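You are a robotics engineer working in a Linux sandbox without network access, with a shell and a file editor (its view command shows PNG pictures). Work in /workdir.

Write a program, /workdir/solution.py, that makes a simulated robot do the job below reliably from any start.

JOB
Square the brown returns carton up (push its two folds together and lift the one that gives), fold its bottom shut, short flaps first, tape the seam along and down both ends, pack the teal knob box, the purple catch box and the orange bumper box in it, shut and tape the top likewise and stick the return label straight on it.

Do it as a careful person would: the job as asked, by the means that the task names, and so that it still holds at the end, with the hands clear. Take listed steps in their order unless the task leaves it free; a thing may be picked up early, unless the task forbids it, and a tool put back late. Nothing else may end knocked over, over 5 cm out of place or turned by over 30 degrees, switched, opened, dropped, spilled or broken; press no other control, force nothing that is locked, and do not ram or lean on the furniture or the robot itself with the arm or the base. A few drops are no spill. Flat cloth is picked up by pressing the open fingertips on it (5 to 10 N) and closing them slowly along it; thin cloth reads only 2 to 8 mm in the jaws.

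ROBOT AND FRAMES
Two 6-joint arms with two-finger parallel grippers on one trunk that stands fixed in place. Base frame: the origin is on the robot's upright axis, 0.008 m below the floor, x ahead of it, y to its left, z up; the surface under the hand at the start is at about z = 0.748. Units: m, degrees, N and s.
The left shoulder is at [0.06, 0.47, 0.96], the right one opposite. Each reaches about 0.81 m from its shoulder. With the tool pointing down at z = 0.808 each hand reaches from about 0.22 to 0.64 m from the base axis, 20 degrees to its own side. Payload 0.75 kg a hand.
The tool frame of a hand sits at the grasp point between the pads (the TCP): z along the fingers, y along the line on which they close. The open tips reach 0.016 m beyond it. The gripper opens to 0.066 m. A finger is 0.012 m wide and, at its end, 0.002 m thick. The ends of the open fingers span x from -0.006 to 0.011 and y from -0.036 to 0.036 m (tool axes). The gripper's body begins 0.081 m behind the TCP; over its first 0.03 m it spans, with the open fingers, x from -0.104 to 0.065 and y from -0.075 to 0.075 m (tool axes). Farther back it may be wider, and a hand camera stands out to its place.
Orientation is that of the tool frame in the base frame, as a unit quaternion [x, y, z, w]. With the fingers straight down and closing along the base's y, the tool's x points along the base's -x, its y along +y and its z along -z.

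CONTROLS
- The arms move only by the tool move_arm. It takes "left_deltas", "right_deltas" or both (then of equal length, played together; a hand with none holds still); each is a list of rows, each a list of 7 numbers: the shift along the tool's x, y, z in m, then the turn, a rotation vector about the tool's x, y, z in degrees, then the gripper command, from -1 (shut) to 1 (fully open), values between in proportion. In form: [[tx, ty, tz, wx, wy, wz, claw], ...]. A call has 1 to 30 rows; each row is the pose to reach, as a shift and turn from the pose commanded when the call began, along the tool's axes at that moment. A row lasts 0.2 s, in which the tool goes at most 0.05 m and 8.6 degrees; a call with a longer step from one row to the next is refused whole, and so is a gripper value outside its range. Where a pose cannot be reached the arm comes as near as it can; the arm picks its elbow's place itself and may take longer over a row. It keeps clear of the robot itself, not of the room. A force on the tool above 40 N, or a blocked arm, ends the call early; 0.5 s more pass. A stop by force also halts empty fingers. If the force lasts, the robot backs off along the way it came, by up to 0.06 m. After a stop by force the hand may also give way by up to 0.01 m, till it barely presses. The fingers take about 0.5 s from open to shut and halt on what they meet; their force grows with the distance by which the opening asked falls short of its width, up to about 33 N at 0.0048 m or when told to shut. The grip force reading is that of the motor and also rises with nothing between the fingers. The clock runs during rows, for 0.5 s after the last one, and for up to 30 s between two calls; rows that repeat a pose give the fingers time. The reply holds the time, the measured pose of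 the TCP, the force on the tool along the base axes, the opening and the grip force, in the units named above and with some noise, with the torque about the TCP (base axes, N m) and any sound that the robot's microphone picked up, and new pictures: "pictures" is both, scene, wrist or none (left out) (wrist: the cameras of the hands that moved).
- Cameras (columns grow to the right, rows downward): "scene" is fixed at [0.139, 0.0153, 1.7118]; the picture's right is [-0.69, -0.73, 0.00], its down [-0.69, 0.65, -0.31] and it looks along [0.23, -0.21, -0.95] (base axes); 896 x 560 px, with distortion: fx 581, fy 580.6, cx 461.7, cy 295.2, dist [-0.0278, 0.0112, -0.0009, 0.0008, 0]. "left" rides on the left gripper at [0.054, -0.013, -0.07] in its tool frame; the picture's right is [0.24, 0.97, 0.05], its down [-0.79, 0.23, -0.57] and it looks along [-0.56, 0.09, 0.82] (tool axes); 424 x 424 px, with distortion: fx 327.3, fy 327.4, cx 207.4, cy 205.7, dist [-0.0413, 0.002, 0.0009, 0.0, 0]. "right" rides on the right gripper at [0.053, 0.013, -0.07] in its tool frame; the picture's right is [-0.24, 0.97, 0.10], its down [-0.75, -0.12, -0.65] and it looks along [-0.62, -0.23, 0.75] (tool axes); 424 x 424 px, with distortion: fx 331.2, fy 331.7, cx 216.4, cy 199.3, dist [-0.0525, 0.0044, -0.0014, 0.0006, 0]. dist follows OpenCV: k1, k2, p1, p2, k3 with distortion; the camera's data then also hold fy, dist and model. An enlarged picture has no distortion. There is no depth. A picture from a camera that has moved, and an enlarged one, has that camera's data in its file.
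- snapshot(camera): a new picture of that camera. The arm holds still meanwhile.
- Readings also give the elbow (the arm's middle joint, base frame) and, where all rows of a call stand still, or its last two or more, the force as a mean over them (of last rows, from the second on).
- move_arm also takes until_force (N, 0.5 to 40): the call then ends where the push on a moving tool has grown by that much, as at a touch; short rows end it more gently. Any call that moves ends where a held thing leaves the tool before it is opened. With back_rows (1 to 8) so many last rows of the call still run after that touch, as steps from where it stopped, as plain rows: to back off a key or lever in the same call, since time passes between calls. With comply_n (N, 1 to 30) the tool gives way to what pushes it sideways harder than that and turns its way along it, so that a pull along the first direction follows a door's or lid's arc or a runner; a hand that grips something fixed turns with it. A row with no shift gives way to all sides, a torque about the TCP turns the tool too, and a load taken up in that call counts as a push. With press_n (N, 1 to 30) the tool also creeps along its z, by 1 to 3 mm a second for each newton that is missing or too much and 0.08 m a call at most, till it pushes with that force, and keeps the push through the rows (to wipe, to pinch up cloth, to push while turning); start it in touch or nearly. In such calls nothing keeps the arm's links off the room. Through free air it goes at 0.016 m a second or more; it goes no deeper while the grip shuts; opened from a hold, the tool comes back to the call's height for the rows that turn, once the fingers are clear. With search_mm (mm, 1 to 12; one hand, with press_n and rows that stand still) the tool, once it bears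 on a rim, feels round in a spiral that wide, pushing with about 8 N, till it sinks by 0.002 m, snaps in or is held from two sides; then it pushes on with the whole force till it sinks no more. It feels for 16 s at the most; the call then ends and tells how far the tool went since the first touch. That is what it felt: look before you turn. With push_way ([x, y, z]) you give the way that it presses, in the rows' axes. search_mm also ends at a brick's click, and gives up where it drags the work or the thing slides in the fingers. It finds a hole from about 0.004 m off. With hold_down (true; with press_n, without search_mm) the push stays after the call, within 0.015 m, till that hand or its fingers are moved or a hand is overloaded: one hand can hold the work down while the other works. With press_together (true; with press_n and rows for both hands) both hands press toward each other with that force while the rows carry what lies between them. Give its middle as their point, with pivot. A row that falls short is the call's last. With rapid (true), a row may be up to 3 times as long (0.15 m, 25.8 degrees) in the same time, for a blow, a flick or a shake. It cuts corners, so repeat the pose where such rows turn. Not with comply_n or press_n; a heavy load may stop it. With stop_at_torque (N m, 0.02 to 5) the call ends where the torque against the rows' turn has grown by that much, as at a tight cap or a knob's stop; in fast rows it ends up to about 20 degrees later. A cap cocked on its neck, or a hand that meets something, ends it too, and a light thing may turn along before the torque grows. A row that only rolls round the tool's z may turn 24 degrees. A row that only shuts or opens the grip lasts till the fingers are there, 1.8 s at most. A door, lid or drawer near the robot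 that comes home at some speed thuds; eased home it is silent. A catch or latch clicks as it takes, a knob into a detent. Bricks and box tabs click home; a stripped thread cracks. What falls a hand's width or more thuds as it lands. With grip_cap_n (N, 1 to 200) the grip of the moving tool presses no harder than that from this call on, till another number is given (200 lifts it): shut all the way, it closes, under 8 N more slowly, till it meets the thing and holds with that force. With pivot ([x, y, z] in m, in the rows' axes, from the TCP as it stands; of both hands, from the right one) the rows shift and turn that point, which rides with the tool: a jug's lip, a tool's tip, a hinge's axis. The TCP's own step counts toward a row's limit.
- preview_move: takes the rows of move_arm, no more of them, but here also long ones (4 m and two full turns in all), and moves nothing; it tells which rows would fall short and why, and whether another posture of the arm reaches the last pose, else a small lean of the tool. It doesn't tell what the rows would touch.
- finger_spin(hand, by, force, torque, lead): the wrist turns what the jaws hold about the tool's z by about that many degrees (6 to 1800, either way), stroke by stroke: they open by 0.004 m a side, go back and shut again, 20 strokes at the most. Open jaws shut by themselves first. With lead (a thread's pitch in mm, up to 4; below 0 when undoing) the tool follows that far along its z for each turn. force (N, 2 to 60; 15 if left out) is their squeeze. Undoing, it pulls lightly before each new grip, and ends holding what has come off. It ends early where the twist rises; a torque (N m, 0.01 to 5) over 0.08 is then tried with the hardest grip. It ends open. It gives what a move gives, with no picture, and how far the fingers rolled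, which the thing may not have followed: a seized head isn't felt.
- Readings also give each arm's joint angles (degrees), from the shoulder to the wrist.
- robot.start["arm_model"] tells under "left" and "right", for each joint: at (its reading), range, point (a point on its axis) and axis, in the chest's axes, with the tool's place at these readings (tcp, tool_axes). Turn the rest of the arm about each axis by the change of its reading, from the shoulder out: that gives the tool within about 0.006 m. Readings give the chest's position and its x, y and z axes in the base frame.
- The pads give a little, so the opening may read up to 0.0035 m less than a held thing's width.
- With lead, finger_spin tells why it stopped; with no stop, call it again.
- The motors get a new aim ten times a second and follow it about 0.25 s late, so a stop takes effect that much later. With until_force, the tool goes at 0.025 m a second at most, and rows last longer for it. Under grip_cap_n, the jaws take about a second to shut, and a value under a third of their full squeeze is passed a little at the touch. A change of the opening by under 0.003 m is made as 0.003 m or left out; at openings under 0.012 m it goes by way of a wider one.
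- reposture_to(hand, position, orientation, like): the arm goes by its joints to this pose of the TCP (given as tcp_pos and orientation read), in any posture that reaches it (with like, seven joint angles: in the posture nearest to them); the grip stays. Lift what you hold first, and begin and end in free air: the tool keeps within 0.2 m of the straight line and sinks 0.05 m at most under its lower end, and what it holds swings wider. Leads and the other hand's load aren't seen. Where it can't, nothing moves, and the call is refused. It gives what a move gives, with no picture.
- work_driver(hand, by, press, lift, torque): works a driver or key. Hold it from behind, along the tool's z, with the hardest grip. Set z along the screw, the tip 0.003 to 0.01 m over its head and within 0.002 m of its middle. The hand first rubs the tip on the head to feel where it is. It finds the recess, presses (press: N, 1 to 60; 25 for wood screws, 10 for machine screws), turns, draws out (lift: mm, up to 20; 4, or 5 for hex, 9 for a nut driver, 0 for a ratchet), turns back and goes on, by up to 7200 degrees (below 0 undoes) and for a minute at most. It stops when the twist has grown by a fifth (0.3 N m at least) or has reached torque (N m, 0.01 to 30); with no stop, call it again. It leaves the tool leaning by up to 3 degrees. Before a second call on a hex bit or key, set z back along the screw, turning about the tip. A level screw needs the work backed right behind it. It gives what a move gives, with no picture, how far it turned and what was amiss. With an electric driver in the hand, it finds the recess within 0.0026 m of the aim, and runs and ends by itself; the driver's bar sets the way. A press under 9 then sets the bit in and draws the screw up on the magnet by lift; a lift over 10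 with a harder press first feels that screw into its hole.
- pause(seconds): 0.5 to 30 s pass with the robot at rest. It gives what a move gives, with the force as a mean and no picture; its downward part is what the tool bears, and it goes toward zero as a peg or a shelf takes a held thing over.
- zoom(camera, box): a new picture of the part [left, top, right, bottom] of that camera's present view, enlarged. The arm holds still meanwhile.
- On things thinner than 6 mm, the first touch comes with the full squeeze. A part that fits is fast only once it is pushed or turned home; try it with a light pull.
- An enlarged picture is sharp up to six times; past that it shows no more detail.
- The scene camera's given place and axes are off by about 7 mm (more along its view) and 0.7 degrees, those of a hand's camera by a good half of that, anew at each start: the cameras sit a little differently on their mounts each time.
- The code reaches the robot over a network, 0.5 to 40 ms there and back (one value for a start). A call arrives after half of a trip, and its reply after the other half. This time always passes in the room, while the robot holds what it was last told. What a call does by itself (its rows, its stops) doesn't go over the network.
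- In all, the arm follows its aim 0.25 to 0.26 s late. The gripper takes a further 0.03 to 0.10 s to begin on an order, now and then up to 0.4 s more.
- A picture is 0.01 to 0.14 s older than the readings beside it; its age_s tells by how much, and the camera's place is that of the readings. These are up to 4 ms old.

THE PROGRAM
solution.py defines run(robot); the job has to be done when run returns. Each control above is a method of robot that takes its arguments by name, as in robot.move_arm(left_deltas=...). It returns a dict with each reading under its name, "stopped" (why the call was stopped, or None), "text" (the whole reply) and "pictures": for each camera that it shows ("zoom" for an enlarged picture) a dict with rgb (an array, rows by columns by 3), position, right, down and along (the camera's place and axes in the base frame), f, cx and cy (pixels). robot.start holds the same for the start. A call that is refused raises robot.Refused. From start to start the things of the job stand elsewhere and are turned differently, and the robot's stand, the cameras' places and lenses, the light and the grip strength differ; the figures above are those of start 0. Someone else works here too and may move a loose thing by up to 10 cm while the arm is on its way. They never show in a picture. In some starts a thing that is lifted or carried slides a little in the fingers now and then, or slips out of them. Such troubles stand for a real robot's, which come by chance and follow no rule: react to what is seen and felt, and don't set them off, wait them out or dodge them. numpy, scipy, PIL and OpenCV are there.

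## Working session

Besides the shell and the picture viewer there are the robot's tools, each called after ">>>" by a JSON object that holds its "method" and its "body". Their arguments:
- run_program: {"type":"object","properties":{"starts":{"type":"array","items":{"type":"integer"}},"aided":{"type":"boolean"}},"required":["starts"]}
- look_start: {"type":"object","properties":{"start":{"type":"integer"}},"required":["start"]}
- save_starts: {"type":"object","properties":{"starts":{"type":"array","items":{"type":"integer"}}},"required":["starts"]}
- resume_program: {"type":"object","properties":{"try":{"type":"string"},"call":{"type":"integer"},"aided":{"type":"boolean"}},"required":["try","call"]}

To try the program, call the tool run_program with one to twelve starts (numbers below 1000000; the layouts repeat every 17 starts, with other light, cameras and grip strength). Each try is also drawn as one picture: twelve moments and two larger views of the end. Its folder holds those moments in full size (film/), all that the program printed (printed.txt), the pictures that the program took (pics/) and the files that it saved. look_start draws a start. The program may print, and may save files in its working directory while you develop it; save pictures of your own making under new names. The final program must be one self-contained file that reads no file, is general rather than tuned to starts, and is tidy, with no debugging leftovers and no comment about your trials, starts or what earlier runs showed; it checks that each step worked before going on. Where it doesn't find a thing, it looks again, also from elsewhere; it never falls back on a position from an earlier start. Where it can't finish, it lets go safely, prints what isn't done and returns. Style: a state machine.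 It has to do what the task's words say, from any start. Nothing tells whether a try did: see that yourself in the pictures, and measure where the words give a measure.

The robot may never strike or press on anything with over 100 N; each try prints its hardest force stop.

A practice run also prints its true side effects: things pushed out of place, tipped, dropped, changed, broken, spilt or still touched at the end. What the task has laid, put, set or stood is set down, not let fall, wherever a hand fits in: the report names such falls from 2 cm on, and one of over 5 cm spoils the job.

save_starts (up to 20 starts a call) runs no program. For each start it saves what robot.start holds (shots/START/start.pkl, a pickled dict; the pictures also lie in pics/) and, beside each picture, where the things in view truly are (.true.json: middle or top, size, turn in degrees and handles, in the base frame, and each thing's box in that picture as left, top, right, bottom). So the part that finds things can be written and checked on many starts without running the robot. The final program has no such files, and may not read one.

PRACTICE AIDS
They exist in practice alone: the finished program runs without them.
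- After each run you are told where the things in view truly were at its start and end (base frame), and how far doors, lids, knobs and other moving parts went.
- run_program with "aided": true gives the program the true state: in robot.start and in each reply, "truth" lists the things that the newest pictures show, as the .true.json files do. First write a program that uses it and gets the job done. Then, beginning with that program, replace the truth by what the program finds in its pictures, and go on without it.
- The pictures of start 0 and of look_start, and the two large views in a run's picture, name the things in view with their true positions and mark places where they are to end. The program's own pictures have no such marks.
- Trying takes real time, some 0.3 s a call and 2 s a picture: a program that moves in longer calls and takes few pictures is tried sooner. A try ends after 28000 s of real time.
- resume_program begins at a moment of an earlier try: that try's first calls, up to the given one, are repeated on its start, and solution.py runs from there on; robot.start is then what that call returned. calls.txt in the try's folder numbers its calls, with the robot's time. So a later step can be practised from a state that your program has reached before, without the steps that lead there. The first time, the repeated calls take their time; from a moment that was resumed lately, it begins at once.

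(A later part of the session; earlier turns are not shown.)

```bash
cd /workdir && cat src/p7_carton.py
```

```text
# ---------------------------------------------------------------- opening the carton

SHEET = Slab(HALF_WIDTH * X, np.eye(3), vec(HALF_WIDTH + HALF_LENGTH, HALF_HEIGHT + FLAP, 0.015))
LEFT_OF_SHEET = Slab(-HALF_LENGTH * X, np.eye(3), vec(0.046, HALF_HEIGHT + FLAP, 0.045))
LEFT_HAND_ROOM = Slab(-(HALF_LENGTH + 0.07) * X, np.eye(3), vec(0.07, 0.03, 0.045))
FLAT_CORNER = 2
# Corner angles with the force between the folds; then with the push on the upper fold, along and down.
SQUEEZE = [(2, 3), (2, 16), (8, 16), (18, 14), (30, 11), (45, 8), (60, 6.5), (72, 6), (80, 6)]
OVERFOLD = [(82, 6, 17), (95, 4, 16), (105, 2.5, 12), (115, 2, 9), (125, 2, 7), (136, 2.5, 6)]
EASE_OFF = [(120, 2, 2), (105, 1.5, 1), (90, 0, 0), (78, 0, 0)]


def folds(params, corner):
    """The lying carton's low left fold and its right one, at a corner angle."""
    origin, axes = pose_of(params)
    low = origin + axes @ vec(-HALF_LENGTH, 0, BOARD)
    return low, low + 2 * axes @ vec(HALF_LENGTH + HALF_WIDTH * cos(corner), 0, HALF_WIDTH * sin(corner))


def slid(params, by):
    return np.r_[params[:2] + by[:2], params[2:]]


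def squeeze_path(hand, params, start, offset, swing, pitch):
    """Down beside a fold, then against it and along with it as the carton opens from a corner angle."""
    along, across = heading(params[2]), heading(params[2] + 90)
    reach = np.linalg.norm((folds(params, start)[1] - SHOULDER[RIGHT])[:2])
    path = []
    for corner, force in SQUEEZE:
        corner = max(corner, start)
        low, high = folds(params, corner)
        push = min(force, MOST_LAG * JOINT_STIFFNESS[0] / reach ** 2) * unit(high - low)
        if hand == LEFT:
            place = low + offset * across - (0.002 + BOARD * sin(corner)) * along - 0.0025 * Z
            path.append(Waypoint(place, aim(params[2] + swing, pitch, -90), SHUT, 0.6 * push * (1, 1, 0) - min(1.5 * force, 9) * Z))
        else:
            axes = aim(params[2] + 180 + swing, np.interp(corner, (10, 80), (pitch, 74)))
            path.append(Waypoint(high + offset * across + 0.003 * axes[:, 0], axes, -0.4, -push))
    beside = moved(path[0], 0.006 * along if hand == RIGHT else 0.002 * Z - 0.005 * along)
    return [moved(beside, 0.1 * Z), moved(beside, 0.03 * Z), beside] + path


def best_squeeze(mover, params, corner, ignore=()):
    """Paths for both hands with the flat carton at a place, and how easy they are."""
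    styles = {LEFT: itertools.product((0, -0.02, 0.02), (0, 15), (52, 57, 62, 45)),
              RIGHT: itertools.product((0, -0.02, 0.02), (0,), (62, 70, 78))}
    paths, eases = {}, {}
    for hand in HANDS:
        paths[hand], eases[hand] = easiest(
            (squeeze_path(hand, params, corner, *style) for style in styles[hand]),
            lambda path: mover.ease(hand, path[2::3], (FLAT, CARTON, TABLE, *ignore)))
    return paths, min(eases.values())


def opening_room(mover, params):
    """The space on the table that must be free of boxes for the carton to be opened at a place."""
    hindered = best_squeeze(mover, params, FLAT_CORNER)[1] < min(best_squeeze(mover, params, FLAT_CORNER, BOXES)[1], 0.4)
    return [placed(slab, *pose_of(params)) for slab in [SHEET, LEFT_OF_SHEET] + [LEFT_HAND_ROOM] * int(hindered)]


def place_to_open(bench):
    """The flat carton's parameters at the nearest place where both hands get at its folds."""
    params = bench.things[FLAT].params

    def at(slab, by):
        return [placed(slab, *pose_of(slid(params, by)))]

    def slide_ease(by):
        rooms = [bench.room(at(SHEET, share * by), FIXTURES) for share in (0, 0.5, 1)]
        free = params[0] + by[0] > bench.edge + 0.09 and min(rooms) >= min(rooms[0], 0.006)
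        return 1 if free or not by.any() else -9

    def pinch_ease(by):
        tube, standing = (Carton(posture, np.r_[slid(params, by)[:4], 90, 0, 0, 0, 0]) for posture in (LYING, BOTTOM_UP))
        return easiest(PINCH_STYLES[::3], lambda style: bench.mover.ease(
            style[0], pinch_path(tube, standing, *style[1:])[:4], (FLAT, *BOXES)))[1] + 0.3

    shifts = [length * heading(way) for length in (0.015, 0.03, 0.05, 0.07, 0.1, 0.13) for way in range(270, -90, -20)]
    return slid(params, easiest(
        [NOUGHT] + shifts, slide_ease, lambda by: bench.room(at(LEFT_OF_SHEET, by), FIXTURES) / 0.01 - 0.7,
        lambda by: best_squeeze(bench.mover, slid(params, by), FLAT_CORNER, BOXES)[1],
        lambda by: bench.box_ease(opening_room(bench.mover, slid(params, by))), pinch_ease)[0])


def drag_flat(bench, goal):
    """The open right fingertips press on the flat carton and slide it."""
    flat = bench.things[FLAT]

    def drag_path(pitch):
        origin, axes = flat.pose
        by = pose_of(goal)[0] - origin
        place = origin + axes @ vec(HALF_WIDTH, 0, FOLD_HEIGHT + BOARD)
        down = Waypoint(place, aim(bearing(RIGHT, place), pitch), OPEN, -8 * Z)
        return [moved(down, 0.1 * Z), moved(down, 0.005 * Z), down, down._replace(force=3 * unit(by) - 8 * Z),
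                Waypoint(place + by, down.axes, OPEN, 3 * unit(by) - 8 * Z), moved(down, by), moved(down, by + 0.06 * Z)]

    bench.mover.go(0.06, **bench.approach(FLAT, lambda: {RIGHT: easiest(
        map(drag_path, (80, 90, 100, 65)), lambda path: bench.mover.ease(RIGHT, path, (FLAT, TABLE)))[0]}))
    flat.params = goal
    bench.note(FLAT)


def pop_open(bench, higher):
    """Pushes the two folds together and lifts the right one until the carton stands nearly square.

    The right fingertips must meet their fold at just its height, or by so much `higher`.
    """
    mover = bench.mover
    name = CARTON if CARTON in bench.things else FLAT

    def plan():
        params = bench.things[name].params
        return best_squeeze(mover, params, params[4] if name == CARTON else FLAT_CORNER)[0]

    def go(speed, part):
        mover.go(speed, **{hand: path[part] for hand, path in paths.items()})
        TRACE(mover, bench, True)
        return mover.closing_in()

    paths = bench.approach(name, plan)
    bench.rivals = [Carton(LYING, np.r_[bench.things[name].params[:4], 88, 0, 0, 0, 0])]
    height = paths[RIGHT][3].place[2] + higher
    for _ in range(4):
        go(0.07, slice(1, 3))
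        go(0.02, slice(3, 4))
        miss = mover.true_pose(RIGHT)[0][2] - height
        LOG("  miss", miss)
        if abs(miss) < 0.0008:
            break
        paths[RIGHT][2:5] = [waypoint._replace(place=waypoint.place - 0.8 * miss * Z) for waypoint in paths[RIGHT][2:5]]
        go(0.04, slice(2, 3))
    squeezed = go(0.04, slice(4, 5))
    require(squeezed < 0.02, "a finger has slipped over its fold")
    require(-0.007 < go(0.04, slice(5, 8)) - squeezed < 0.02, "the carton has not opened")
    bench.note(CARTON, bench.rivals.pop())
    go(0.05, slice(8, None))


def overfold(bench):
    """With the right fingers in the upper fold, bends the creases on so far that they spring back to square."""
    mover = bench.mover
    carton, start = bench.things[CARTON], mover.arms[RIGHT].waypoint

    def held(corner, push, down):
        by = folds(carton.params, corner)[1] - folds(carton.params, SQUEEZE[-1][0])[1]
        return Waypoint(start.place + by, start.axes, start.claw, -push * carton.along - down * Z)

    mover.go(right=[held(*OVERFOLD[0])])
    mover.go(left=[moved(mover.arms[LEFT].waypoint, up * Z - back * carton.along)
                   for up, back in ((0.01, 0.004), (0.07, 0.03), (0.15, 0.14))])
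    TRACE(mover, bench, True)
    for step in OVERFOLD[1:]:
        mover.go(0.05, right=[held(*step)])
        TRACE(mover, bench, step[0] in (105, 136))
    mover.wait(20)
    mover.go(0.05, right=[held(*step) for step in EASE_OFF])
    mover.shift(right=0.05 * Z + 0.02 * carton.along)
    bench.look(CARTON, step_back=True, corners=range(20, 110, 5))


# ---------------------------------------------------------------- carrying and turning it

SLIDE_FORCE, CLAMP_FORCE, CLAMP_OPENING = 6, 10, 0.056
END_STYLES = {LEFT: [(azimuth, pitch, sense) for pitch in (50, 30) for azimuth in (-60, -85, -40) for sense in (1, -1)],
              RIGHT: [(azimuth, pitch, sense) for pitch in (35, 45, 25, 60) for azimuth in (90, 115) for sense in (1, -1)]}
PINCH_STYLES = [(hand, slant, sense, on_way) for hand, slants in ((RIGHT, (15, 25, 0, 40, 52)), (LEFT, (-55, -40)))
                for slant in slants for sense in (-1, 1) for on_way in (0.5, 1, 0)]


def pinch_path(carton, goal, slant, sense, on_way, side=LEFT_SIDE):
    """The way of a hand that takes the carton by a long flap, lifts it, swings it up if it lies, and sets it down."""
    hinge, axes = carton.hinge(side)
    fingers = carton.axes @ vec(-sin(slant), 0, -cos(slant))
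    hand, dipped = (frame(fingers - dip * Z, sense * axes[:, 0]) for dip in (0, 0.3 * (carton.posture == LYING)))
    pinch = hinge + (FLAP - 0.022) * axes[:, 2] - hand @ PAD_MIDDLE
    stations = [(0, carton.centre[2] + 0.055, 0), (on_way / 2, goal.centre[2] + 0.03, 0.05)]
    stations += [(on_way, goal.centre[2] + 0.05, share) for share in (0.1, 0.3, 0.5, 0.7, 0.9)]
    stations += [(1, goal.centre[2] + up, share) for up, share in ((0.045, 0.92), (0.008, 0.95), (0, 1))]
    path = [Waypoint(pinch - back * dipped[:, 2] + up * Z, dipped, 0.2)
            for back, up in ((0.034 / cos(slant), 0.04), (0.034 / cos(slant), -0.004), (0, 0.002))]
    for way, height, share in stations:
        centre, yaw = carton.toward(goal, way, height)
        turned = turn(2, yaw - carton.yaw) @ to_matrix(share * (goal.posture - carton.posture) * carton.along)
        path.append(Waypoint(centre + turned @ (pinch - carton.centre), turned @ hand, SHUT))
    return path + [moved(path[-1], 0.036 * Z)._replace(claw=0.2)]


def best_pinch(mover, carton, goal, ignore=()):
    sides = [LEFT_SIDE] if carton.posture == LYING else [side for side in LONG_FLAPS if carton.flaps[side] < UNFOLDED]
    (hand, path), ease = easiest(((hand, pinch_path(carton, goal, *style, side)) for hand, *style in PINCH_STYLES for side in sides),
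                                 lambda way: mover.ease(*way, (FLAT, CARTON, *ignore)))
    return {hand: path}, ease


def standing_ease(bench, carton):
    """Rates a place for the carton by its distance from the table's edge and from what must stay where it is."""
    return min((carton.centre[0] - bench.edge - 0.08) / 0.04, bench.room([carton.footprint], FIXTURES) / 0.02)


def nearest_stand(bench, near, posture, yaws, room, *eases):
    """The carton standing at a free place, as near to another (x, y, yaw) as the work there allows.

    For a place, `yaws` gives the ways to turn it, `room` the slabs that the work takes up and `eases` how easy it is.
    """
    grid = itertools.product(np.arange(0.3, 0.56, 0.015), np.arange(-0.29, -0.05, 0.015))
    spots = [near] + [vec(x, y, yaw) for x, y in grid for yaw in yaws(vec(x, y, 0))]
    spots.sort(key=lambda spot: np.linalg.norm((spot - near) / (1, 1, 500)))
    stand, rating = easiest((Carton(posture, vec(*spot, bench.table, 90, 0, 0, 0, 0)) for spot in spots),
                            functools.partial(standing_ease, bench), lambda carton: bench.box_ease(room(carton)), *eases)
    LOG("spot", stand.params[:3], rating)
    require(rating > 0, "there is no good place for the carton")
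    return stand


def next_stand(bench, goal):
    """The goal if one hand can carry the carton there, else a place on the way."""
    return nearest_stand(bench, goal.params[:3], goal.posture, lambda _: (-50, -80), lambda stand: [stand.footprint],
                         lambda stand: best_pinch(bench.mover, bench.things[CARTON], stand, BOXES)[1])


def carry_by_flap(bench, goal):
    """Stands the open carton at a place with one hand; between two, the bare tube would fold up."""
    mover = bench.mover
    (hand, path), = bench.approach(CARTON, lambda: best_pinch(mover, bench.things[CARTON], goal)[0]).items()
    mover.go(0.07, **{hand: path[1:3]})
    mover.grip(hand, SHUT, grip_cap_n=200)
    bench.rivals = [goal]
    bench.lift(hand, Cargo(CARTON, BOARD, 0, NO_BALLS), 0.05)
    mover.go(0.1, **{hand: path[3:-1]})
    mover.check_hold(hand)
    mover.grip(hand, path[-1].claw)
    mover.arms[hand].cargo = EMPTY
    bench.note(CARTON, goal)
    mover.go(**{hand: path[-1:]})
    bench.look(CARTON, step_back=True)
    bench.rivals = []


def fingers_on(point, inward, wish, sense):
    """The pose of shut fingers on a face, leaning from `inward` toward the direction wished for.

    Their tips hold best with the whole edge on the face, so they lean about that edge.
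    """
    edge = unit(np.cross(inward, wish))
    along = to_matrix(45 * edge) @ inward
    axes = frame(along, sense * np.cross(along, edge))
    return point - axes @ PAD_MIDDLE, axes


def on_end_wall(hand, centre, yaw, force, azimuth, pitch, sense):
    inward = heading(yaw + 180 * (hand == RIGHT))
    pose = fingers_on(centre - (END_FACE + 0.002) * inward, inward, aim(azimuth, pitch)[:, 2], sense)
    return Waypoint(*pose, SHUT, force * inward)


def in_and_out(path):
    """A path on which a hand bears on a wall, with the way up to the wall and away from it."""
    first, last = (moved(waypoint, -0.02 * unit(waypoint.force)) for waypoint in (path[0], path[-1]))
    return [moved(first, 0.07 * Z - 0.02 * unit(path[0].force)), first, moved(path[0], NOUGHT), *path,
            moved(path[-1], NOUGHT), moved(last, 0.01 * Z), moved(last, 0.06 * Z - 0.01 * unit(path[-1].force))]


def sliding_path(hand, style, carton, goal):
    """The way of a hand that bears on an end wall while the carton is slid over the table."""
    return in_and_out([on_end_wall(hand, *carton.toward(goal, share, carton.centre[2]), SLIDE_FORCE, *style)
                       for share in (0, 0.5, 1)])


def turning_path(hand, style, carton):
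    """The way of a hand that bears on an end wall while the carton is lifted, turned over and set down.

    The shut right fingers are a pivot. The open left ones drive the roll; they hold only when about square to the wall.
    """
    foot = carton.params[[0, 1, 3]]
    stations = [(carton.centre[2] - foot[2], 0, 0, force) for force in (3, 7, CLAMP_FORCE)]
    stations += [(0.175, share, 0, CLAMP_FORCE) for share in np.linspace(0, 1, 9)]
    stations += [(HALF_HEIGHT + up, 1, dip, CLAMP_FORCE) for up, dip in ((0.047, 0), (0.004, 20))]
    path = []
    for height, share, dip, force in stations:
        if hand == RIGHT:
            path.append(on_end_wall(hand, foot + height * Z, carton.yaw, force, *style))
        else:
            axes = aim(carton.yaw, dip, 180 * share - 90)
            point = foot + height * Z - (END_FACE + 0.002) * carton.along + CLAMP_OPENING / 2 * (Z + aim(carton.yaw, dip)[:, 0])
            path.append(Waypoint(point - axes @ PAD_MIDDLE, axes, claw_for(CLAMP_OPENING), force * carton.along))
    return in_and_out(path)


def best_pair(mover, way, *cartons, ignore=()):
    """Paths for both hands on the end walls, and how easy they are."""
    paths, eases = {}, {}
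    for hand in HANDS:
        styles = END_STYLES[hand][:1] if hand == LEFT and way is turning_path else END_STYLES[hand]
        paths[hand], eases[hand] = easiest((way(hand, style, *cartons) for style in styles),
                                           lambda path: mover.ease(hand, path, (FLAT, CARTON, *ignore)))
    return paths, min(eases.values())


def sliding_room(carton, goal):
    """The space on the table that the carton sweeps when it is slid."""
    return [carton.with_params(carton.params + share * (goal.params - carton.params)).footprint for share in (0.5, 1)]


def turning_room(carton):
    """The space on the table that the carton and the hands take up when it is turned over."""
    return [carton.footprint, Slab(carton.top(-0.065), carton.axes, vec(END_FACE + 0.11, 0.035, 0.2))]


def turning_spot(bench, carton):
    """The carton at the nearest place to which both hands can slide it and where they can turn it over."""
    return nearest_stand(bench, carton.params[:3], BOTTOM_UP, lambda _: (-55, -67, -80),
                         lambda spot: sliding_room(carton, spot) + turning_room(spot),
                         lambda spot: best_pair(bench.mover, turning_path, spot, ignore=BOXES)[1],
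                         lambda spot: best_pair(bench.mover, sliding_path, carton, spot, ignore=BOXES)[1])


def carry_between(bench, paths, checks):
    """Takes the carton between the hands to its last rival, making sure of the hold after some numbers of waypoints."""
    mover = bench.mover

    def go(speed, start, end=None):
        mover.go(speed, **{hand: path[start:end] for hand, path in paths.items()})

    go(0.08, 1, 2)
    go(0.04, 2, 4)
    for hand in HANDS:
        mover.arms[hand].cargo = Cargo(CARTON, mover.opening(hand), 0, NO_BALLS)
    for start, end in zip((4, *checks), checks):
        if mover.closing_in() <= 0.02:
            go(0.07, start, end)
            TRACE(mover, bench, True)
    for hand in HANDS:
        mover.arms[hand].cargo = EMPTY
    require(mover.closing_in() <= 0.02, "the carton has slipped out of the hands")
    bench.note(CARTON, bench.rivals[-1])
    go(0.06, -3)
    bench.look(CARTON, step_back=True)
    bench.rivals = []


def slide(bench, goal):
    """Takes the carton between both hands and slides it to a place."""
    paths = bench.approach(CARTON, lambda: best_pair(bench.mover, sliding_path, bench.things[CARTON], goal)[0])
    carton = bench.things[CARTON]
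    bench.rivals = [carton.with_params(np.r_[goal.params[:3], carton.params[3:]])]
    carry_between(bench, paths, (5, 6))


def turn_over(bench):
    """Takes the carton between both hands and sets it down the other way up."""
    paths = bench.approach(CARTON, lambda: best_pair(bench.mover, turning_path, bench.things[CARTON])[0])
    place = bench.things[CARTON].params[:4]
    bench.rivals = [Carton(LYING, np.r_[place, [90] * 5], taped=True), Carton(UPRIGHT, np.r_[place, 90, 0, 0, 0, 0])]
    carry_between(bench, paths, (6, 7, 11, 15, 17))


# ---------------------------------------------------------------- folding its flaps

FINGER_TAPER = 19  # between a finger's flank and its axis
UNFOLDED, HALF_FOLDED, FOLDED = 10, 38, 83  # least angles at which a flap rests once it is bent, folded and creased


def fold_path(carton, side, tilt, last_tilt, roll):
    """The shut fingers press on a flap's edge, draw it inward along its arc and let it rise again.

    Where they can be tilted to point well outward, their flank bears on the edge, else their tips.
    """
    hinge, axes = carton.hinge(side)
    out, start, on_flank = axes[:, 0], min(carton.flaps[side], 60), tilt > 30

    def on_edge(angle, tilt):
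        hand = aim(azimuth_of(out), 90 - tilt, roll)
        slope = 90 - max(tilt + FINGER_TAPER, angle)
        beyond = 0.011 if on_flank else np.interp(angle, (35, 80), (0, 0.003))
        tip = hinge + axes @ turn(1, -angle) @ vec(BOARD / 2, 0, FLAP) + beyond * (cos(slope) * out - sin(slope) * Z)
        force = -np.interp(angle, (20, 60), (11, 4.2)) * Z - np.interp(angle - start, (0, 10, 35), (2 * on_flank, 2.5, 0)) * out
        return Waypoint(tip - hand @ (PAD_MIDDLE + on_flank * 0.006 * X), hand, SHUT, force)

    path = [on_edge(angle, np.interp(angle, (20, 85), (tilt, last_tilt)))
            for angle in np.linspace(start, 98 if side in SHORT_FLAPS else 95, 10)]
    return [moved(path[0], 0.025 * Z), moved(path[0], NOUGHT), *path,
            *(moved(on_edge(angle, last_tilt), up * Z) for angle, up in ((70, 0), (50, 0.002), (45, 0.035)))]


def crease_path(carton, side, lean):
    """The open fingers go down astride an end wall, along its flap's arc, and pinch the flap against it."""
    hinge, axes = carton.hinge(side)
    out = axes[:, 0]
    hand = frame(0.27 * out + lean * carton.across - Z, -carton.along)
    middle = hinge - 0.014 * out + 0.025 * carton.across
    return [Waypoint(middle + height * Z + outward * out, hand, claw) for height, outward, claw in
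            ((0.1, 0.016, OPEN), (0.046, 0.016, OPEN), (0.026, 0.005, OPEN), (0.005, 0.001, OPEN), (-0.02, 0, OPEN),
             (-0.03, 0, 0.4), (-0.038, 0.003, 0.1))]


def best_fold(mover, carton, side):
    if side == RIGHT_SIDE:
        styles = [(tilt, tilt, roll) for tilt in (0, -6, -12) for roll in (180, 0)]
    else:
        styles = [(tilt, last_tilt, 0) for tilt in (50, 44) for last_tilt in (0, 8, 15)]
    return easiest((fold_path(carton, side, *style) for style in styles), lambda path: mover.ease(RIGHT, path[::2], (FLAT, CARTON)))


def fold_flap(bench, side):
    mover = bench.mover
    path = bench.approach(CARTON, lambda: {RIGHT: best_fold(mover, bench.things[CARTON], side)[0]})[RIGHT]
    mover.go(0.05, 2, right=path[:3])
    TRACE(mover, bench, True, bench.things[CARTON].top())
    require(mover.error(RIGHT)[2] > -0.007 or bench.things[CARTON].flaps[side] > 5, "the fingers have missed a flap's edge")
    for part in (path[3:6], path[6:12], path[12:]):
        mover.go(0.05, 2, right=part)
        TRACE(mover, bench, True, bench.things[CARTON].top())
    bench.note(CARTON, bench.things[CARTON].with_flaps([side], 48))
    require(bench.look(CARTON, step_back=True, flaps=[side]).flaps[side] >= HALF_FOLDED, "a flap has sprung back")


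def crease_flap(bench, side):
    mover = bench.mover
    path = bench.approach(CARTON, lambda: {RIGHT: easiest(
        (crease_path(bench.things[CARTON], side, lean) for lean in (0.2, 0.35)),
        lambda path: mover.ease(RIGHT, path, [CARTON]))[0]})[RIGHT]
    mover.go(0.05, 0, right=path)
    with contextlib.suppress(Setback):  # the robot takes the flap's giving way for a lost hold
        mover.grip(RIGHT, -0.35, 4)
    mover.wait(1.5)
    TRACE(mover, bench, True, path[0].place)
    mover.grip(RIGHT, path[-2].claw, 1)
    mover.go(0.05, right=path[-2::-1])
    bench.note(CARTON, bench.things[CARTON].with_flaps([side], 92))
    require(bench.look(CARTON, step_back=True, flaps=[side]).flaps[side] >= FOLDED, "a short flap has sprung back")
```

```bash
cd /workdir && cat src/p2_motion.py
```

```text
# ---------------------------------------------------------------- motion

ROW_TIME = 0.2
JOINT_STEP = vec(5, 4.5, 6, 10, 8, 10)  # degrees per row through free air
SAFE_GAP = 0.03
MOST_LAG = 0.045  # a hand that trails its command by much more counts as blocked
NOUGHT = np.zeros(3)
OPEN, SHUT = 1.0, -1.0

# Where a hand's fingertips are to be, how it is turned, its claw, the force that it exerts and,
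# where that matters, the sign of its wrist's bend.
Waypoint = namedtuple("Waypoint", "place axes claw force bend", defaults=[NOUGHT, 0])

# What a hand holds: its name, width and weight and, in the hand's axes, its covering balls, its centre
# of mass, the point with which it presses and a direction that must not come to point downward.
Cargo = namedtuple("Cargo", "name width weight balls centre nose upside", defaults=[NOUGHT] * 3)
EMPTY = Cargo(None, 0, 0, NO_BALLS)


def require(condition, trouble):
    if not condition:
        raise Setback(trouble)


def moved(waypoint, by):
    """The waypoint shifted and relieved of its force."""
    return Waypoint(waypoint.place + by, waypoint.axes, waypoint.claw)


def line(start, end, count):
    """Evenly spaced waypoints after `start` and up to `end`."""
    shares = np.arange(1, count + 1)[:, None] / count
    turns = start.axes @ to_matrix(shares * to_vector(start.axes.T @ end.axes))
    return [Waypoint(start.place + share * (end.place - start.place), axes, end.claw,
                     start.force + share * (end.force - start.force)) for share, axes in zip(shares, turns)]


def rows_needed(start, end, speed):
    return math.ceil(max(np.linalg.norm(end.place - start.place) / (speed * ROW_TIME),
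                         np.linalg.norm(end.force - start.force) / 2, angle_between(start.axes, end.axes) / 6, 1))


def rows_apart(q, other_q):
    return np.linalg.norm((q - other_q) / JOINT_STEP, axis=-1)


def joint_line(start, end):
    return np.linspace(start, end, int(2 * rows_apart(start, end)) + 2)


def claw_for(opening):
    return min(opening / 0.033 - 1, OPEN)


class Arm:
    """One arm: its calibration, what it was last told and what it holds."""

    def __init__(self, hand):
        self.hand = hand
        self.offset = np.zeros(6)  # true joint angles less the read ones
        self.mount = np.zeros(6)  # shift and turn of its camera from the stated place
        self.sense = np.zeros(6)  # the way each joint last moved
        self.claw, self.force = OPEN, NOUGHT
        self.cargo = EMPTY
        self.q = None  # true joint angles that it is meant to have
        self.sent = None  # TCP pose that the robot holds as its command

    @property
    def pose(self):
        return forward(self.hand, self.q)

    @property
    def waypoint(self):
        return Waypoint(*self.pose, self.claw, self.force)

    def nose(self, q):
        place, axes = forward(self.hand, q)
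        return place + axes @ self.cargo.nose

    def margin(self, q):
        """Degrees left to the nearest joint limit."""
        read = q - self.offset
        return np.minimum(read - JOINT_LOW, JOINT_HIGH - read).min(-1)

    def follow(self, q, path):
        """The joint angles at each of some closely spaced waypoints, going on from q."""
        return [q := nearest(inverse(self.hand, waypoint.place, waypoint.axes), q) for waypoint in path]

    def postures(self, path):
        """The joint angles at each waypoint, with the wrist bent the way that suits the whole path."""
        q = [inverse(self.hand, path[0].place, path[0].axes)]
        for start, end in zip(path, path[1:]):
            q += self.follow(q[-1], [end])
            if abs(q[-1][3] - q[-2][3]) > 30 or q[-1][4] * q[-2][4] < 0:
                q[-1] = self.follow(q[-2], line(start, end, rows_needed(start, end, 0.07)))[-1]
        q = np.array(q)
        other = other_wrist(q[0]) + (q - q[0]) * (1, 1, 1, 1, -1, 1)
        if path[0].bend:
            return q if path[0].bend > 0 else other
        return max(q, other, key=lambda way: min(self.margin(way).min(), 30) - abs(way[0] - self.q).sum() / 60)

    def ready_for(self, path):
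        """Whether the arm is at the start of a path, with its wrist bent the right way."""
        place, axes = self.pose
        return (np.linalg.norm(path[0].place - place) < 0.02 and angle_between(path[0].axes, axes) < 12
                and abs(self.postures(path)[0] - self.q).max() < 90)

    def balls(self, q=None, claw=None):
        return arm_balls(self.hand, self.q if q is None else q,
                         self.claw if claw is None else claw, self.cargo.balls)

    def strained(self):
        """The joint angles to aim at, so that the soft joints bear the cargo and exert the force."""
        place, axes = self.pose
        return (self.q + deflection(self.hand, self.q, place + axes @ self.cargo.centre, self.cargo.weight * Z)
                + deflection(self.hand, self.q, self.nose(self.q), self.force))

    def rows(self, steps):
        """Rows for move_arm that bring the arm truly to each (q, claw, force) in turn."""
        origin, origin_axes = self.sent
        rows = []
        for step in steps:
            before = self.strained()
            self.q, self.claw, self.force = step
            self.sense = np.clip(self.sense + (self.strained() - before) / 0.3, -1, 1)
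            place, axes = forward(self.hand, self.strained() + friction_lead(self.q, self.sense) - self.offset)
            self.sent = place - TIPS_PAST_TCP * axes[:, 2], axes
            shift = (self.sent[0] - origin) @ origin_axes
            rows.append([float(v) for v in (*shift, *to_vector(origin_axes.T @ axes), self.claw)])
        return rows


class Mover:
    """Moves both arms, along straight lines or on planned paths round the known obstacles."""

    def __init__(self, robot):
        self.robot = robot
        self.reading = robot.start
        self.arms = {hand: Arm(hand) for hand in HANDS}
        self.obstacles = {"shoulder plate": [SHOULDER_PLATE]}
        self.sounds = []

    def read_pose(self, hand):
        axes = Rotation.from_quat(self.reading[hand + "_orientation"]).as_matrix()
        return vec(*self.reading[hand + "_tcp_pos"]), axes

    def read_joints(self, hand):
        place, axes = self.read_pose(hand)
        return nearest(inverse(hand, place + TIPS_PAST_TCP * axes[:, 2], axes),
                       MIRROR[hand] * np.delete(self.reading[hand + "_joint angles"], 2))

    def true_joints(self, hand):
        return self.read_joints(hand) + self.arms[hand].offset

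    def true_pose(self, hand):
        return forward(hand, self.true_joints(hand))

    def error(self, hand):
        """How far the fingertips, or the nose of what they hold, are from where they are meant to be."""
        arm = self.arms[hand]
        return arm.nose(self.true_joints(hand)) - arm.nose(arm.q)

    def closing_in(self):
        """How much nearer to each other the hands are than their waypoints."""
        return (self.error(LEFT) - self.error(RIGHT)) @ unit(self.arms[RIGHT].pose[0] - self.arms[LEFT].pose[0])

    def opening(self, hand):
        return self.reading[hand + "_gripper_width"]

    def empty(self, hands):
        return [hand for hand in hands if self.arms[hand].cargo is EMPTY]

    def holding(self, hand):
        width = self.arms[hand].cargo.width
        return width - min(0.006, 0.7 * width) <= self.opening(hand) < max(width + 0.006, 0.02)

    def check_hold(self, hand):
        require(self.holding(hand), f"the {self.arms[hand].cargo.name} is not in the fingers")

    def adopt(self, hand):
        """Takes the measured pose as the commanded one, as the robot does after a stop."""
        arm = self.arms[hand]
        arm.sent, arm.q = self.read_pose(hand), self.true_joints(hand)
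        arm.sense, arm.force = np.zeros(6), NOUGHT

    def anchor(self, hand):
        """Commands the present pose outright, so that later rows have a known origin."""
        for _ in range(4):
            self.adopt(hand)
            try:
                self.reading = self.robot.reposture_to(
                    hand=hand, position=list(self.reading[hand + "_tcp_pos"]),
                    orientation=list(self.reading[hand + "_orientation"]), like=list(self.reading[hand + "_joint angles"]))
                return
            except self.robot.Refused:  # the hand is too near the robot's body
                away = (0.008 * (X + Z) @ self.read_pose(hand)[1]).tolist()
                self.reading = self.robot.move_arm(**{hand + "_deltas": [[*away, 0, 0, 0, self.arms[hand].claw]] * 2})

    def play(self, steps, hold=1, tries=3, **options):
        """Plays a list of (q, claw, force) for each hand named, one row apiece."""
        length = max(map(len, steps.values())) + hold
        steps = {hand: s + s[-1:] * (length - len(s)) for hand, s in steps.items()}
        for first in range(0, length, 30):
            rows = {hand + "_deltas": self.arms[hand].rows(s[first:first + 30]) for hand, s in steps.items()}
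            self.reading = self.robot.move_arm(**rows, **options)
            self.sounds += str(self.reading.get("heard") or "").replace(",", " ").split()
            if self.reading["stopped"]:
                for hand in steps:
                    self.adopt(hand)
                raise Setback(f"the move was stopped: {self.reading['stopped']}")
            if short := re.search(r"out of reach.*?row (\d+)", self.reading["text"]):
                return self.play_on({hand: s[min(first + int(short[1]), length - 1):] for hand, s in steps.items()}, tries - 1)
        for hand in steps:
            self.arms[hand].q = nearest(self.arms[hand].q, self.true_joints(hand))

    def play_on(self, steps, tries):
        """Takes up the steps that were left when a row fell short."""
        for hand in steps:
            self.anchor(hand)
        if tries and all(rows_apart(self.arms[hand].q, s[0][0]) < 8 for hand, s in steps.items()):
            self.play({hand: [(q, *s[0][1:]) for q in joint_line(self.arms[hand].q, s[0][0])] + s
                       for hand, s in steps.items()}, 0, tries)
        else:
            require(all(np.linalg.norm(forward(hand, s[-1][0])[0] - self.arms[hand].pose[0]) < 0.012
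                        for hand, s in steps.items()), "a move fell short")

    def go(self, speed=0.12, hold=1, **paths):
        """Takes each hand named along straight lines through its waypoints, in step."""
        lines = {hand: [self.arms[hand].waypoint] for hand in paths}
        for ends in zip(*paths.values()):
            count = max(rows_needed(lines[hand][-1], end, speed) for hand, end in zip(paths, ends))
            for hand, end in zip(paths, ends):
                lines[hand] += line(lines[hand][-1], end, count)
        joints = {hand: np.array(self.arms[hand].follow(self.arms[hand].q, lines[hand])) for hand in paths}
        splits = np.ceil(np.max([abs(np.diff(q, axis=0)).max(1) for q in joints.values()], axis=0) / 10 + 1e-6)
        steps = {}
        for hand, q in joints.items():
            margins = self.arms[hand].margin(q)
            if margins.min() < min(margins[0] - 0.5, 0):
                LOG("reach", hand, q[margins.argmin()], margins.argmin(), len(q))
                raise Setback(f"a move is beyond the {hand} arm's reach")
            steps[hand] = [(part, waypoint.claw, waypoint.force)
                           for start, end, waypoint, split in zip(q, q[1:], lines[hand][1:], splits)
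                           for part in np.linspace(start, end, int(split) + 1)[1:]]
        self.play(steps, hold)

    def shift(self, speed=0.12, hold=1, **shifts):
        self.go(speed, hold, **{hand: [moved(self.arms[hand].waypoint, by)] for hand, by in shifts.items()})

    def bear(self, hand, force, miss_of):
        """Presses on a surface, feeling for it by `miss_of`, the shift that is still wanting; returns the whole shift."""
        start, off = self.arms[hand].waypoint, NOUGHT
        for _ in range(4):
            self.go(0.04, 1, **{hand: [moved(start, off)._replace(force=force)]})
            miss = miss_of()
            LOG("  bear", miss)
            off = off + miss
            if np.linalg.norm(miss) < 0.003:
                break
        return off

    def let_down(self, hands):
        """Lowers hands until what they hold rests on something."""
        for _ in range(30):
            starts = {hand: self.arms[hand].waypoint for hand in hands}
            self.go(0.06, **{hand: [start._replace(place=start.place - 0.01 * Z)] for hand, start in starts.items()})
            if np.mean([self.error(hand)[2] for hand in hands]) > 0.007:
                break
        for hand in hands:
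            self.arms[hand].cargo = EMPTY

    def change_wrist(self, hand, path):
        """Goes to the start of a path through the straight wrist, the cargo's nose taking the shortest way."""
        arm = self.arms[hand]
        route = joint_line(arm.q, arm.postures(path)[0])
        for q, target in zip(route, np.linspace(arm.nose(route[0]), arm.nose(route[-1]), len(route))):
            q[:3] = least_squares(lambda upper: arm.nose(np.r_[upper, q[3:]]) - target, q[:3]).x
        self.play({hand: [(q, arm.claw, NOUGHT) for q in route]})

    def grip(self, hand, claw, hold=3, **options):
        self.play({hand: [(self.arms[hand].q, claw, self.arms[hand].force)]}, hold, **options)

    def wait(self, seconds):
        self.reading = self.robot.pause(seconds=seconds)

    def clearance(self, hand, q, claw=None, ignore=(), other_q=None):
        """Least gap to the obstacles, and to the other arm unless "arm" is to be ignored."""
        centres, radii = self.arms[hand].balls(q, claw)
        gaps = [(distance_to(slab, centres) - radii).min(-1)
                for name, slabs in self.obstacles.items() if name not in ignore for slab in slabs]
        column = Slab(SHOULDER[hand] - 0.06 * Z, np.eye(3), vec(0.06, 0.06, 0.1))
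        gaps.append((distance_to(column, centres) - radii)[..., :-12].min(-1))
        if "arm" not in ignore:
            others, other_radii = self.arms[LEFT if hand == RIGHT else RIGHT].balls(other_q)
            apart = np.linalg.norm(centres[..., None, :] - others[..., None, :, :], axis=-1)
            gaps.append((apart - radii[:, None] - other_radii).min((-1, -2)))
        return np.min(gaps, axis=0)

    def ease(self, hand, path, ignore=()):
        """How easily a hand passes through waypoints: 1 with ample room, below 0 not at all."""
        q = self.arms[hand].postures(path)
        gaps = self.clearance(hand, q, max(waypoint.claw for waypoint in path), ("arm", *ignore))
        return min((self.arms[hand].margin(q).min() - 1) / 8, (q[:, 2].min() - 48) / 12,
                   0.45 + abs(q[:, 4]).min() / 50, gaps.min() / 0.015, 1)

    def plan(self, hand, goal, claw, other_q):
        """Joint angles, row by row, of a free route: random trees grown from both ends, then pulled taut."""
        arm = self.arms[hand]
        ends = np.array([arm.q, goal])
        end_gaps = self.clearance(hand, ends, claw, other_q=other_q) - 0.004
        random = np.random.default_rng(0)

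        def reached(start, end):
            way = joint_line(start, end)
            wanted = np.minimum((end_gaps + 0.004 * rows_apart(way[:, None], ends)).min(1), SAFE_GAP)
            free = self.clearance(hand, way, claw, other_q=other_q) > wanted
            free &= (forward(hand, way)[1] @ arm.cargo.upside)[:, 2] > -0.2
            return end if free.all() else way[max(free.argmin() - 2, 0)]

        def grown(tree, target):
            route = min(tree, key=lambda route: rows_apart(route[-1], target))
            tree.append(route + [reached(route[-1], target)])
            return tree[-1][-1]

        trees, target = ([[arm.q]], [[goal]]), goal
        for attempt in range(1, 500):
            meeting = grown(trees[1 - attempt % 2], target)
            if grown(trees[attempt % 2], meeting) is meeting:
                break
            spread = min(1 + attempt / 8, 7)
            target = arm.q + np.clip(random.uniform(-0.3, 1.3), 0, 1) * (goal - arm.q)
            target += random.normal(size=6) * random.uniform(0, spread) * JOINT_STEP
            target[1] -= random.uniform(0, 8 * spread)
            target = target.clip(JOINT_LOW + 8, JOINT_HIGH - 8)
        else:
            raise Setback(f"there is no free path for the {hand} arm")
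        corners = trees[0][-1] + trees[1][-1][-2::-1]
        route = np.vstack([joint_line(a, b) for a, b in zip(corners, corners[1:])])
        for _ in range(60 * (attempt > 1)):
            first, last = np.sort(random.integers(-4, len(route) + 4, 2)).clip(0, len(route) - 1)
            if (reached(route[first], route[last]) == route[last]).all():
                route = np.vstack([route[:first], joint_line(route[first], route[last]), route[last + 1:]])
        return self.paced(hand, route)

    @staticmethod
    def paced(hand, q):
        """Spreads rows over a path in joint space, easing in and out."""
        places, axes = forward(hand, q)
        effort = np.max([np.linalg.norm(np.diff(places, axis=0), axis=1) / 0.036,
                         [angle_between(a, b) / 6.5 for a, b in zip(axes, axes[1:])],
                         abs(np.diff(q, axis=0) / JOINT_STEP).max(1)], axis=0)
        done = np.r_[0, np.cumsum(effort + 1e-9)]
        pace = np.r_[0.4, np.ones(math.ceil(done[-1]) - 1), 0.5, 0.2]
        marks = np.cumsum(pace) / pace.sum() * done[-1]
        return np.column_stack([np.interp(marks, done, joint) for joint in q.T])

    def travel(self, hold=1, **paths):
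        """Takes each hand named to the start of its path on a free route; both at once where that is safe."""
        routes = {}
        for hand, path in paths.items():
            arm = self.arms[hand]
            goal = arm.postures(path)[0]
            if arm.margin(goal) < 0:
                LOG("reach", hand, goal)
                raise Setback(f"a place is beyond the {hand} arm's reach")
            other_q = next(iter(routes.values()))[-1] if routes else None
            routes[hand] = self.plan(hand, goal, max(path[0].claw, arm.claw), other_q)
        steps = {hand: [(q, paths[hand][0].claw, NOUGHT) for q in route] for hand, route in routes.items()}
        if len(routes) == 2:
            rows = np.arange(max(map(len, routes.values())))
            left, right = (routes[hand].take(rows, axis=0, mode="clip") for hand in HANDS)
            gaps = self.clearance(LEFT, left, ignore=self.obstacles, other_q=right)
            if gaps.min() < min(SAFE_GAP, gaps[0], gaps[-1]):
                first = next(iter(paths))
                self.play({first: steps.pop(first)}, 0)
        if steps:
            self.play(steps, hold)
```

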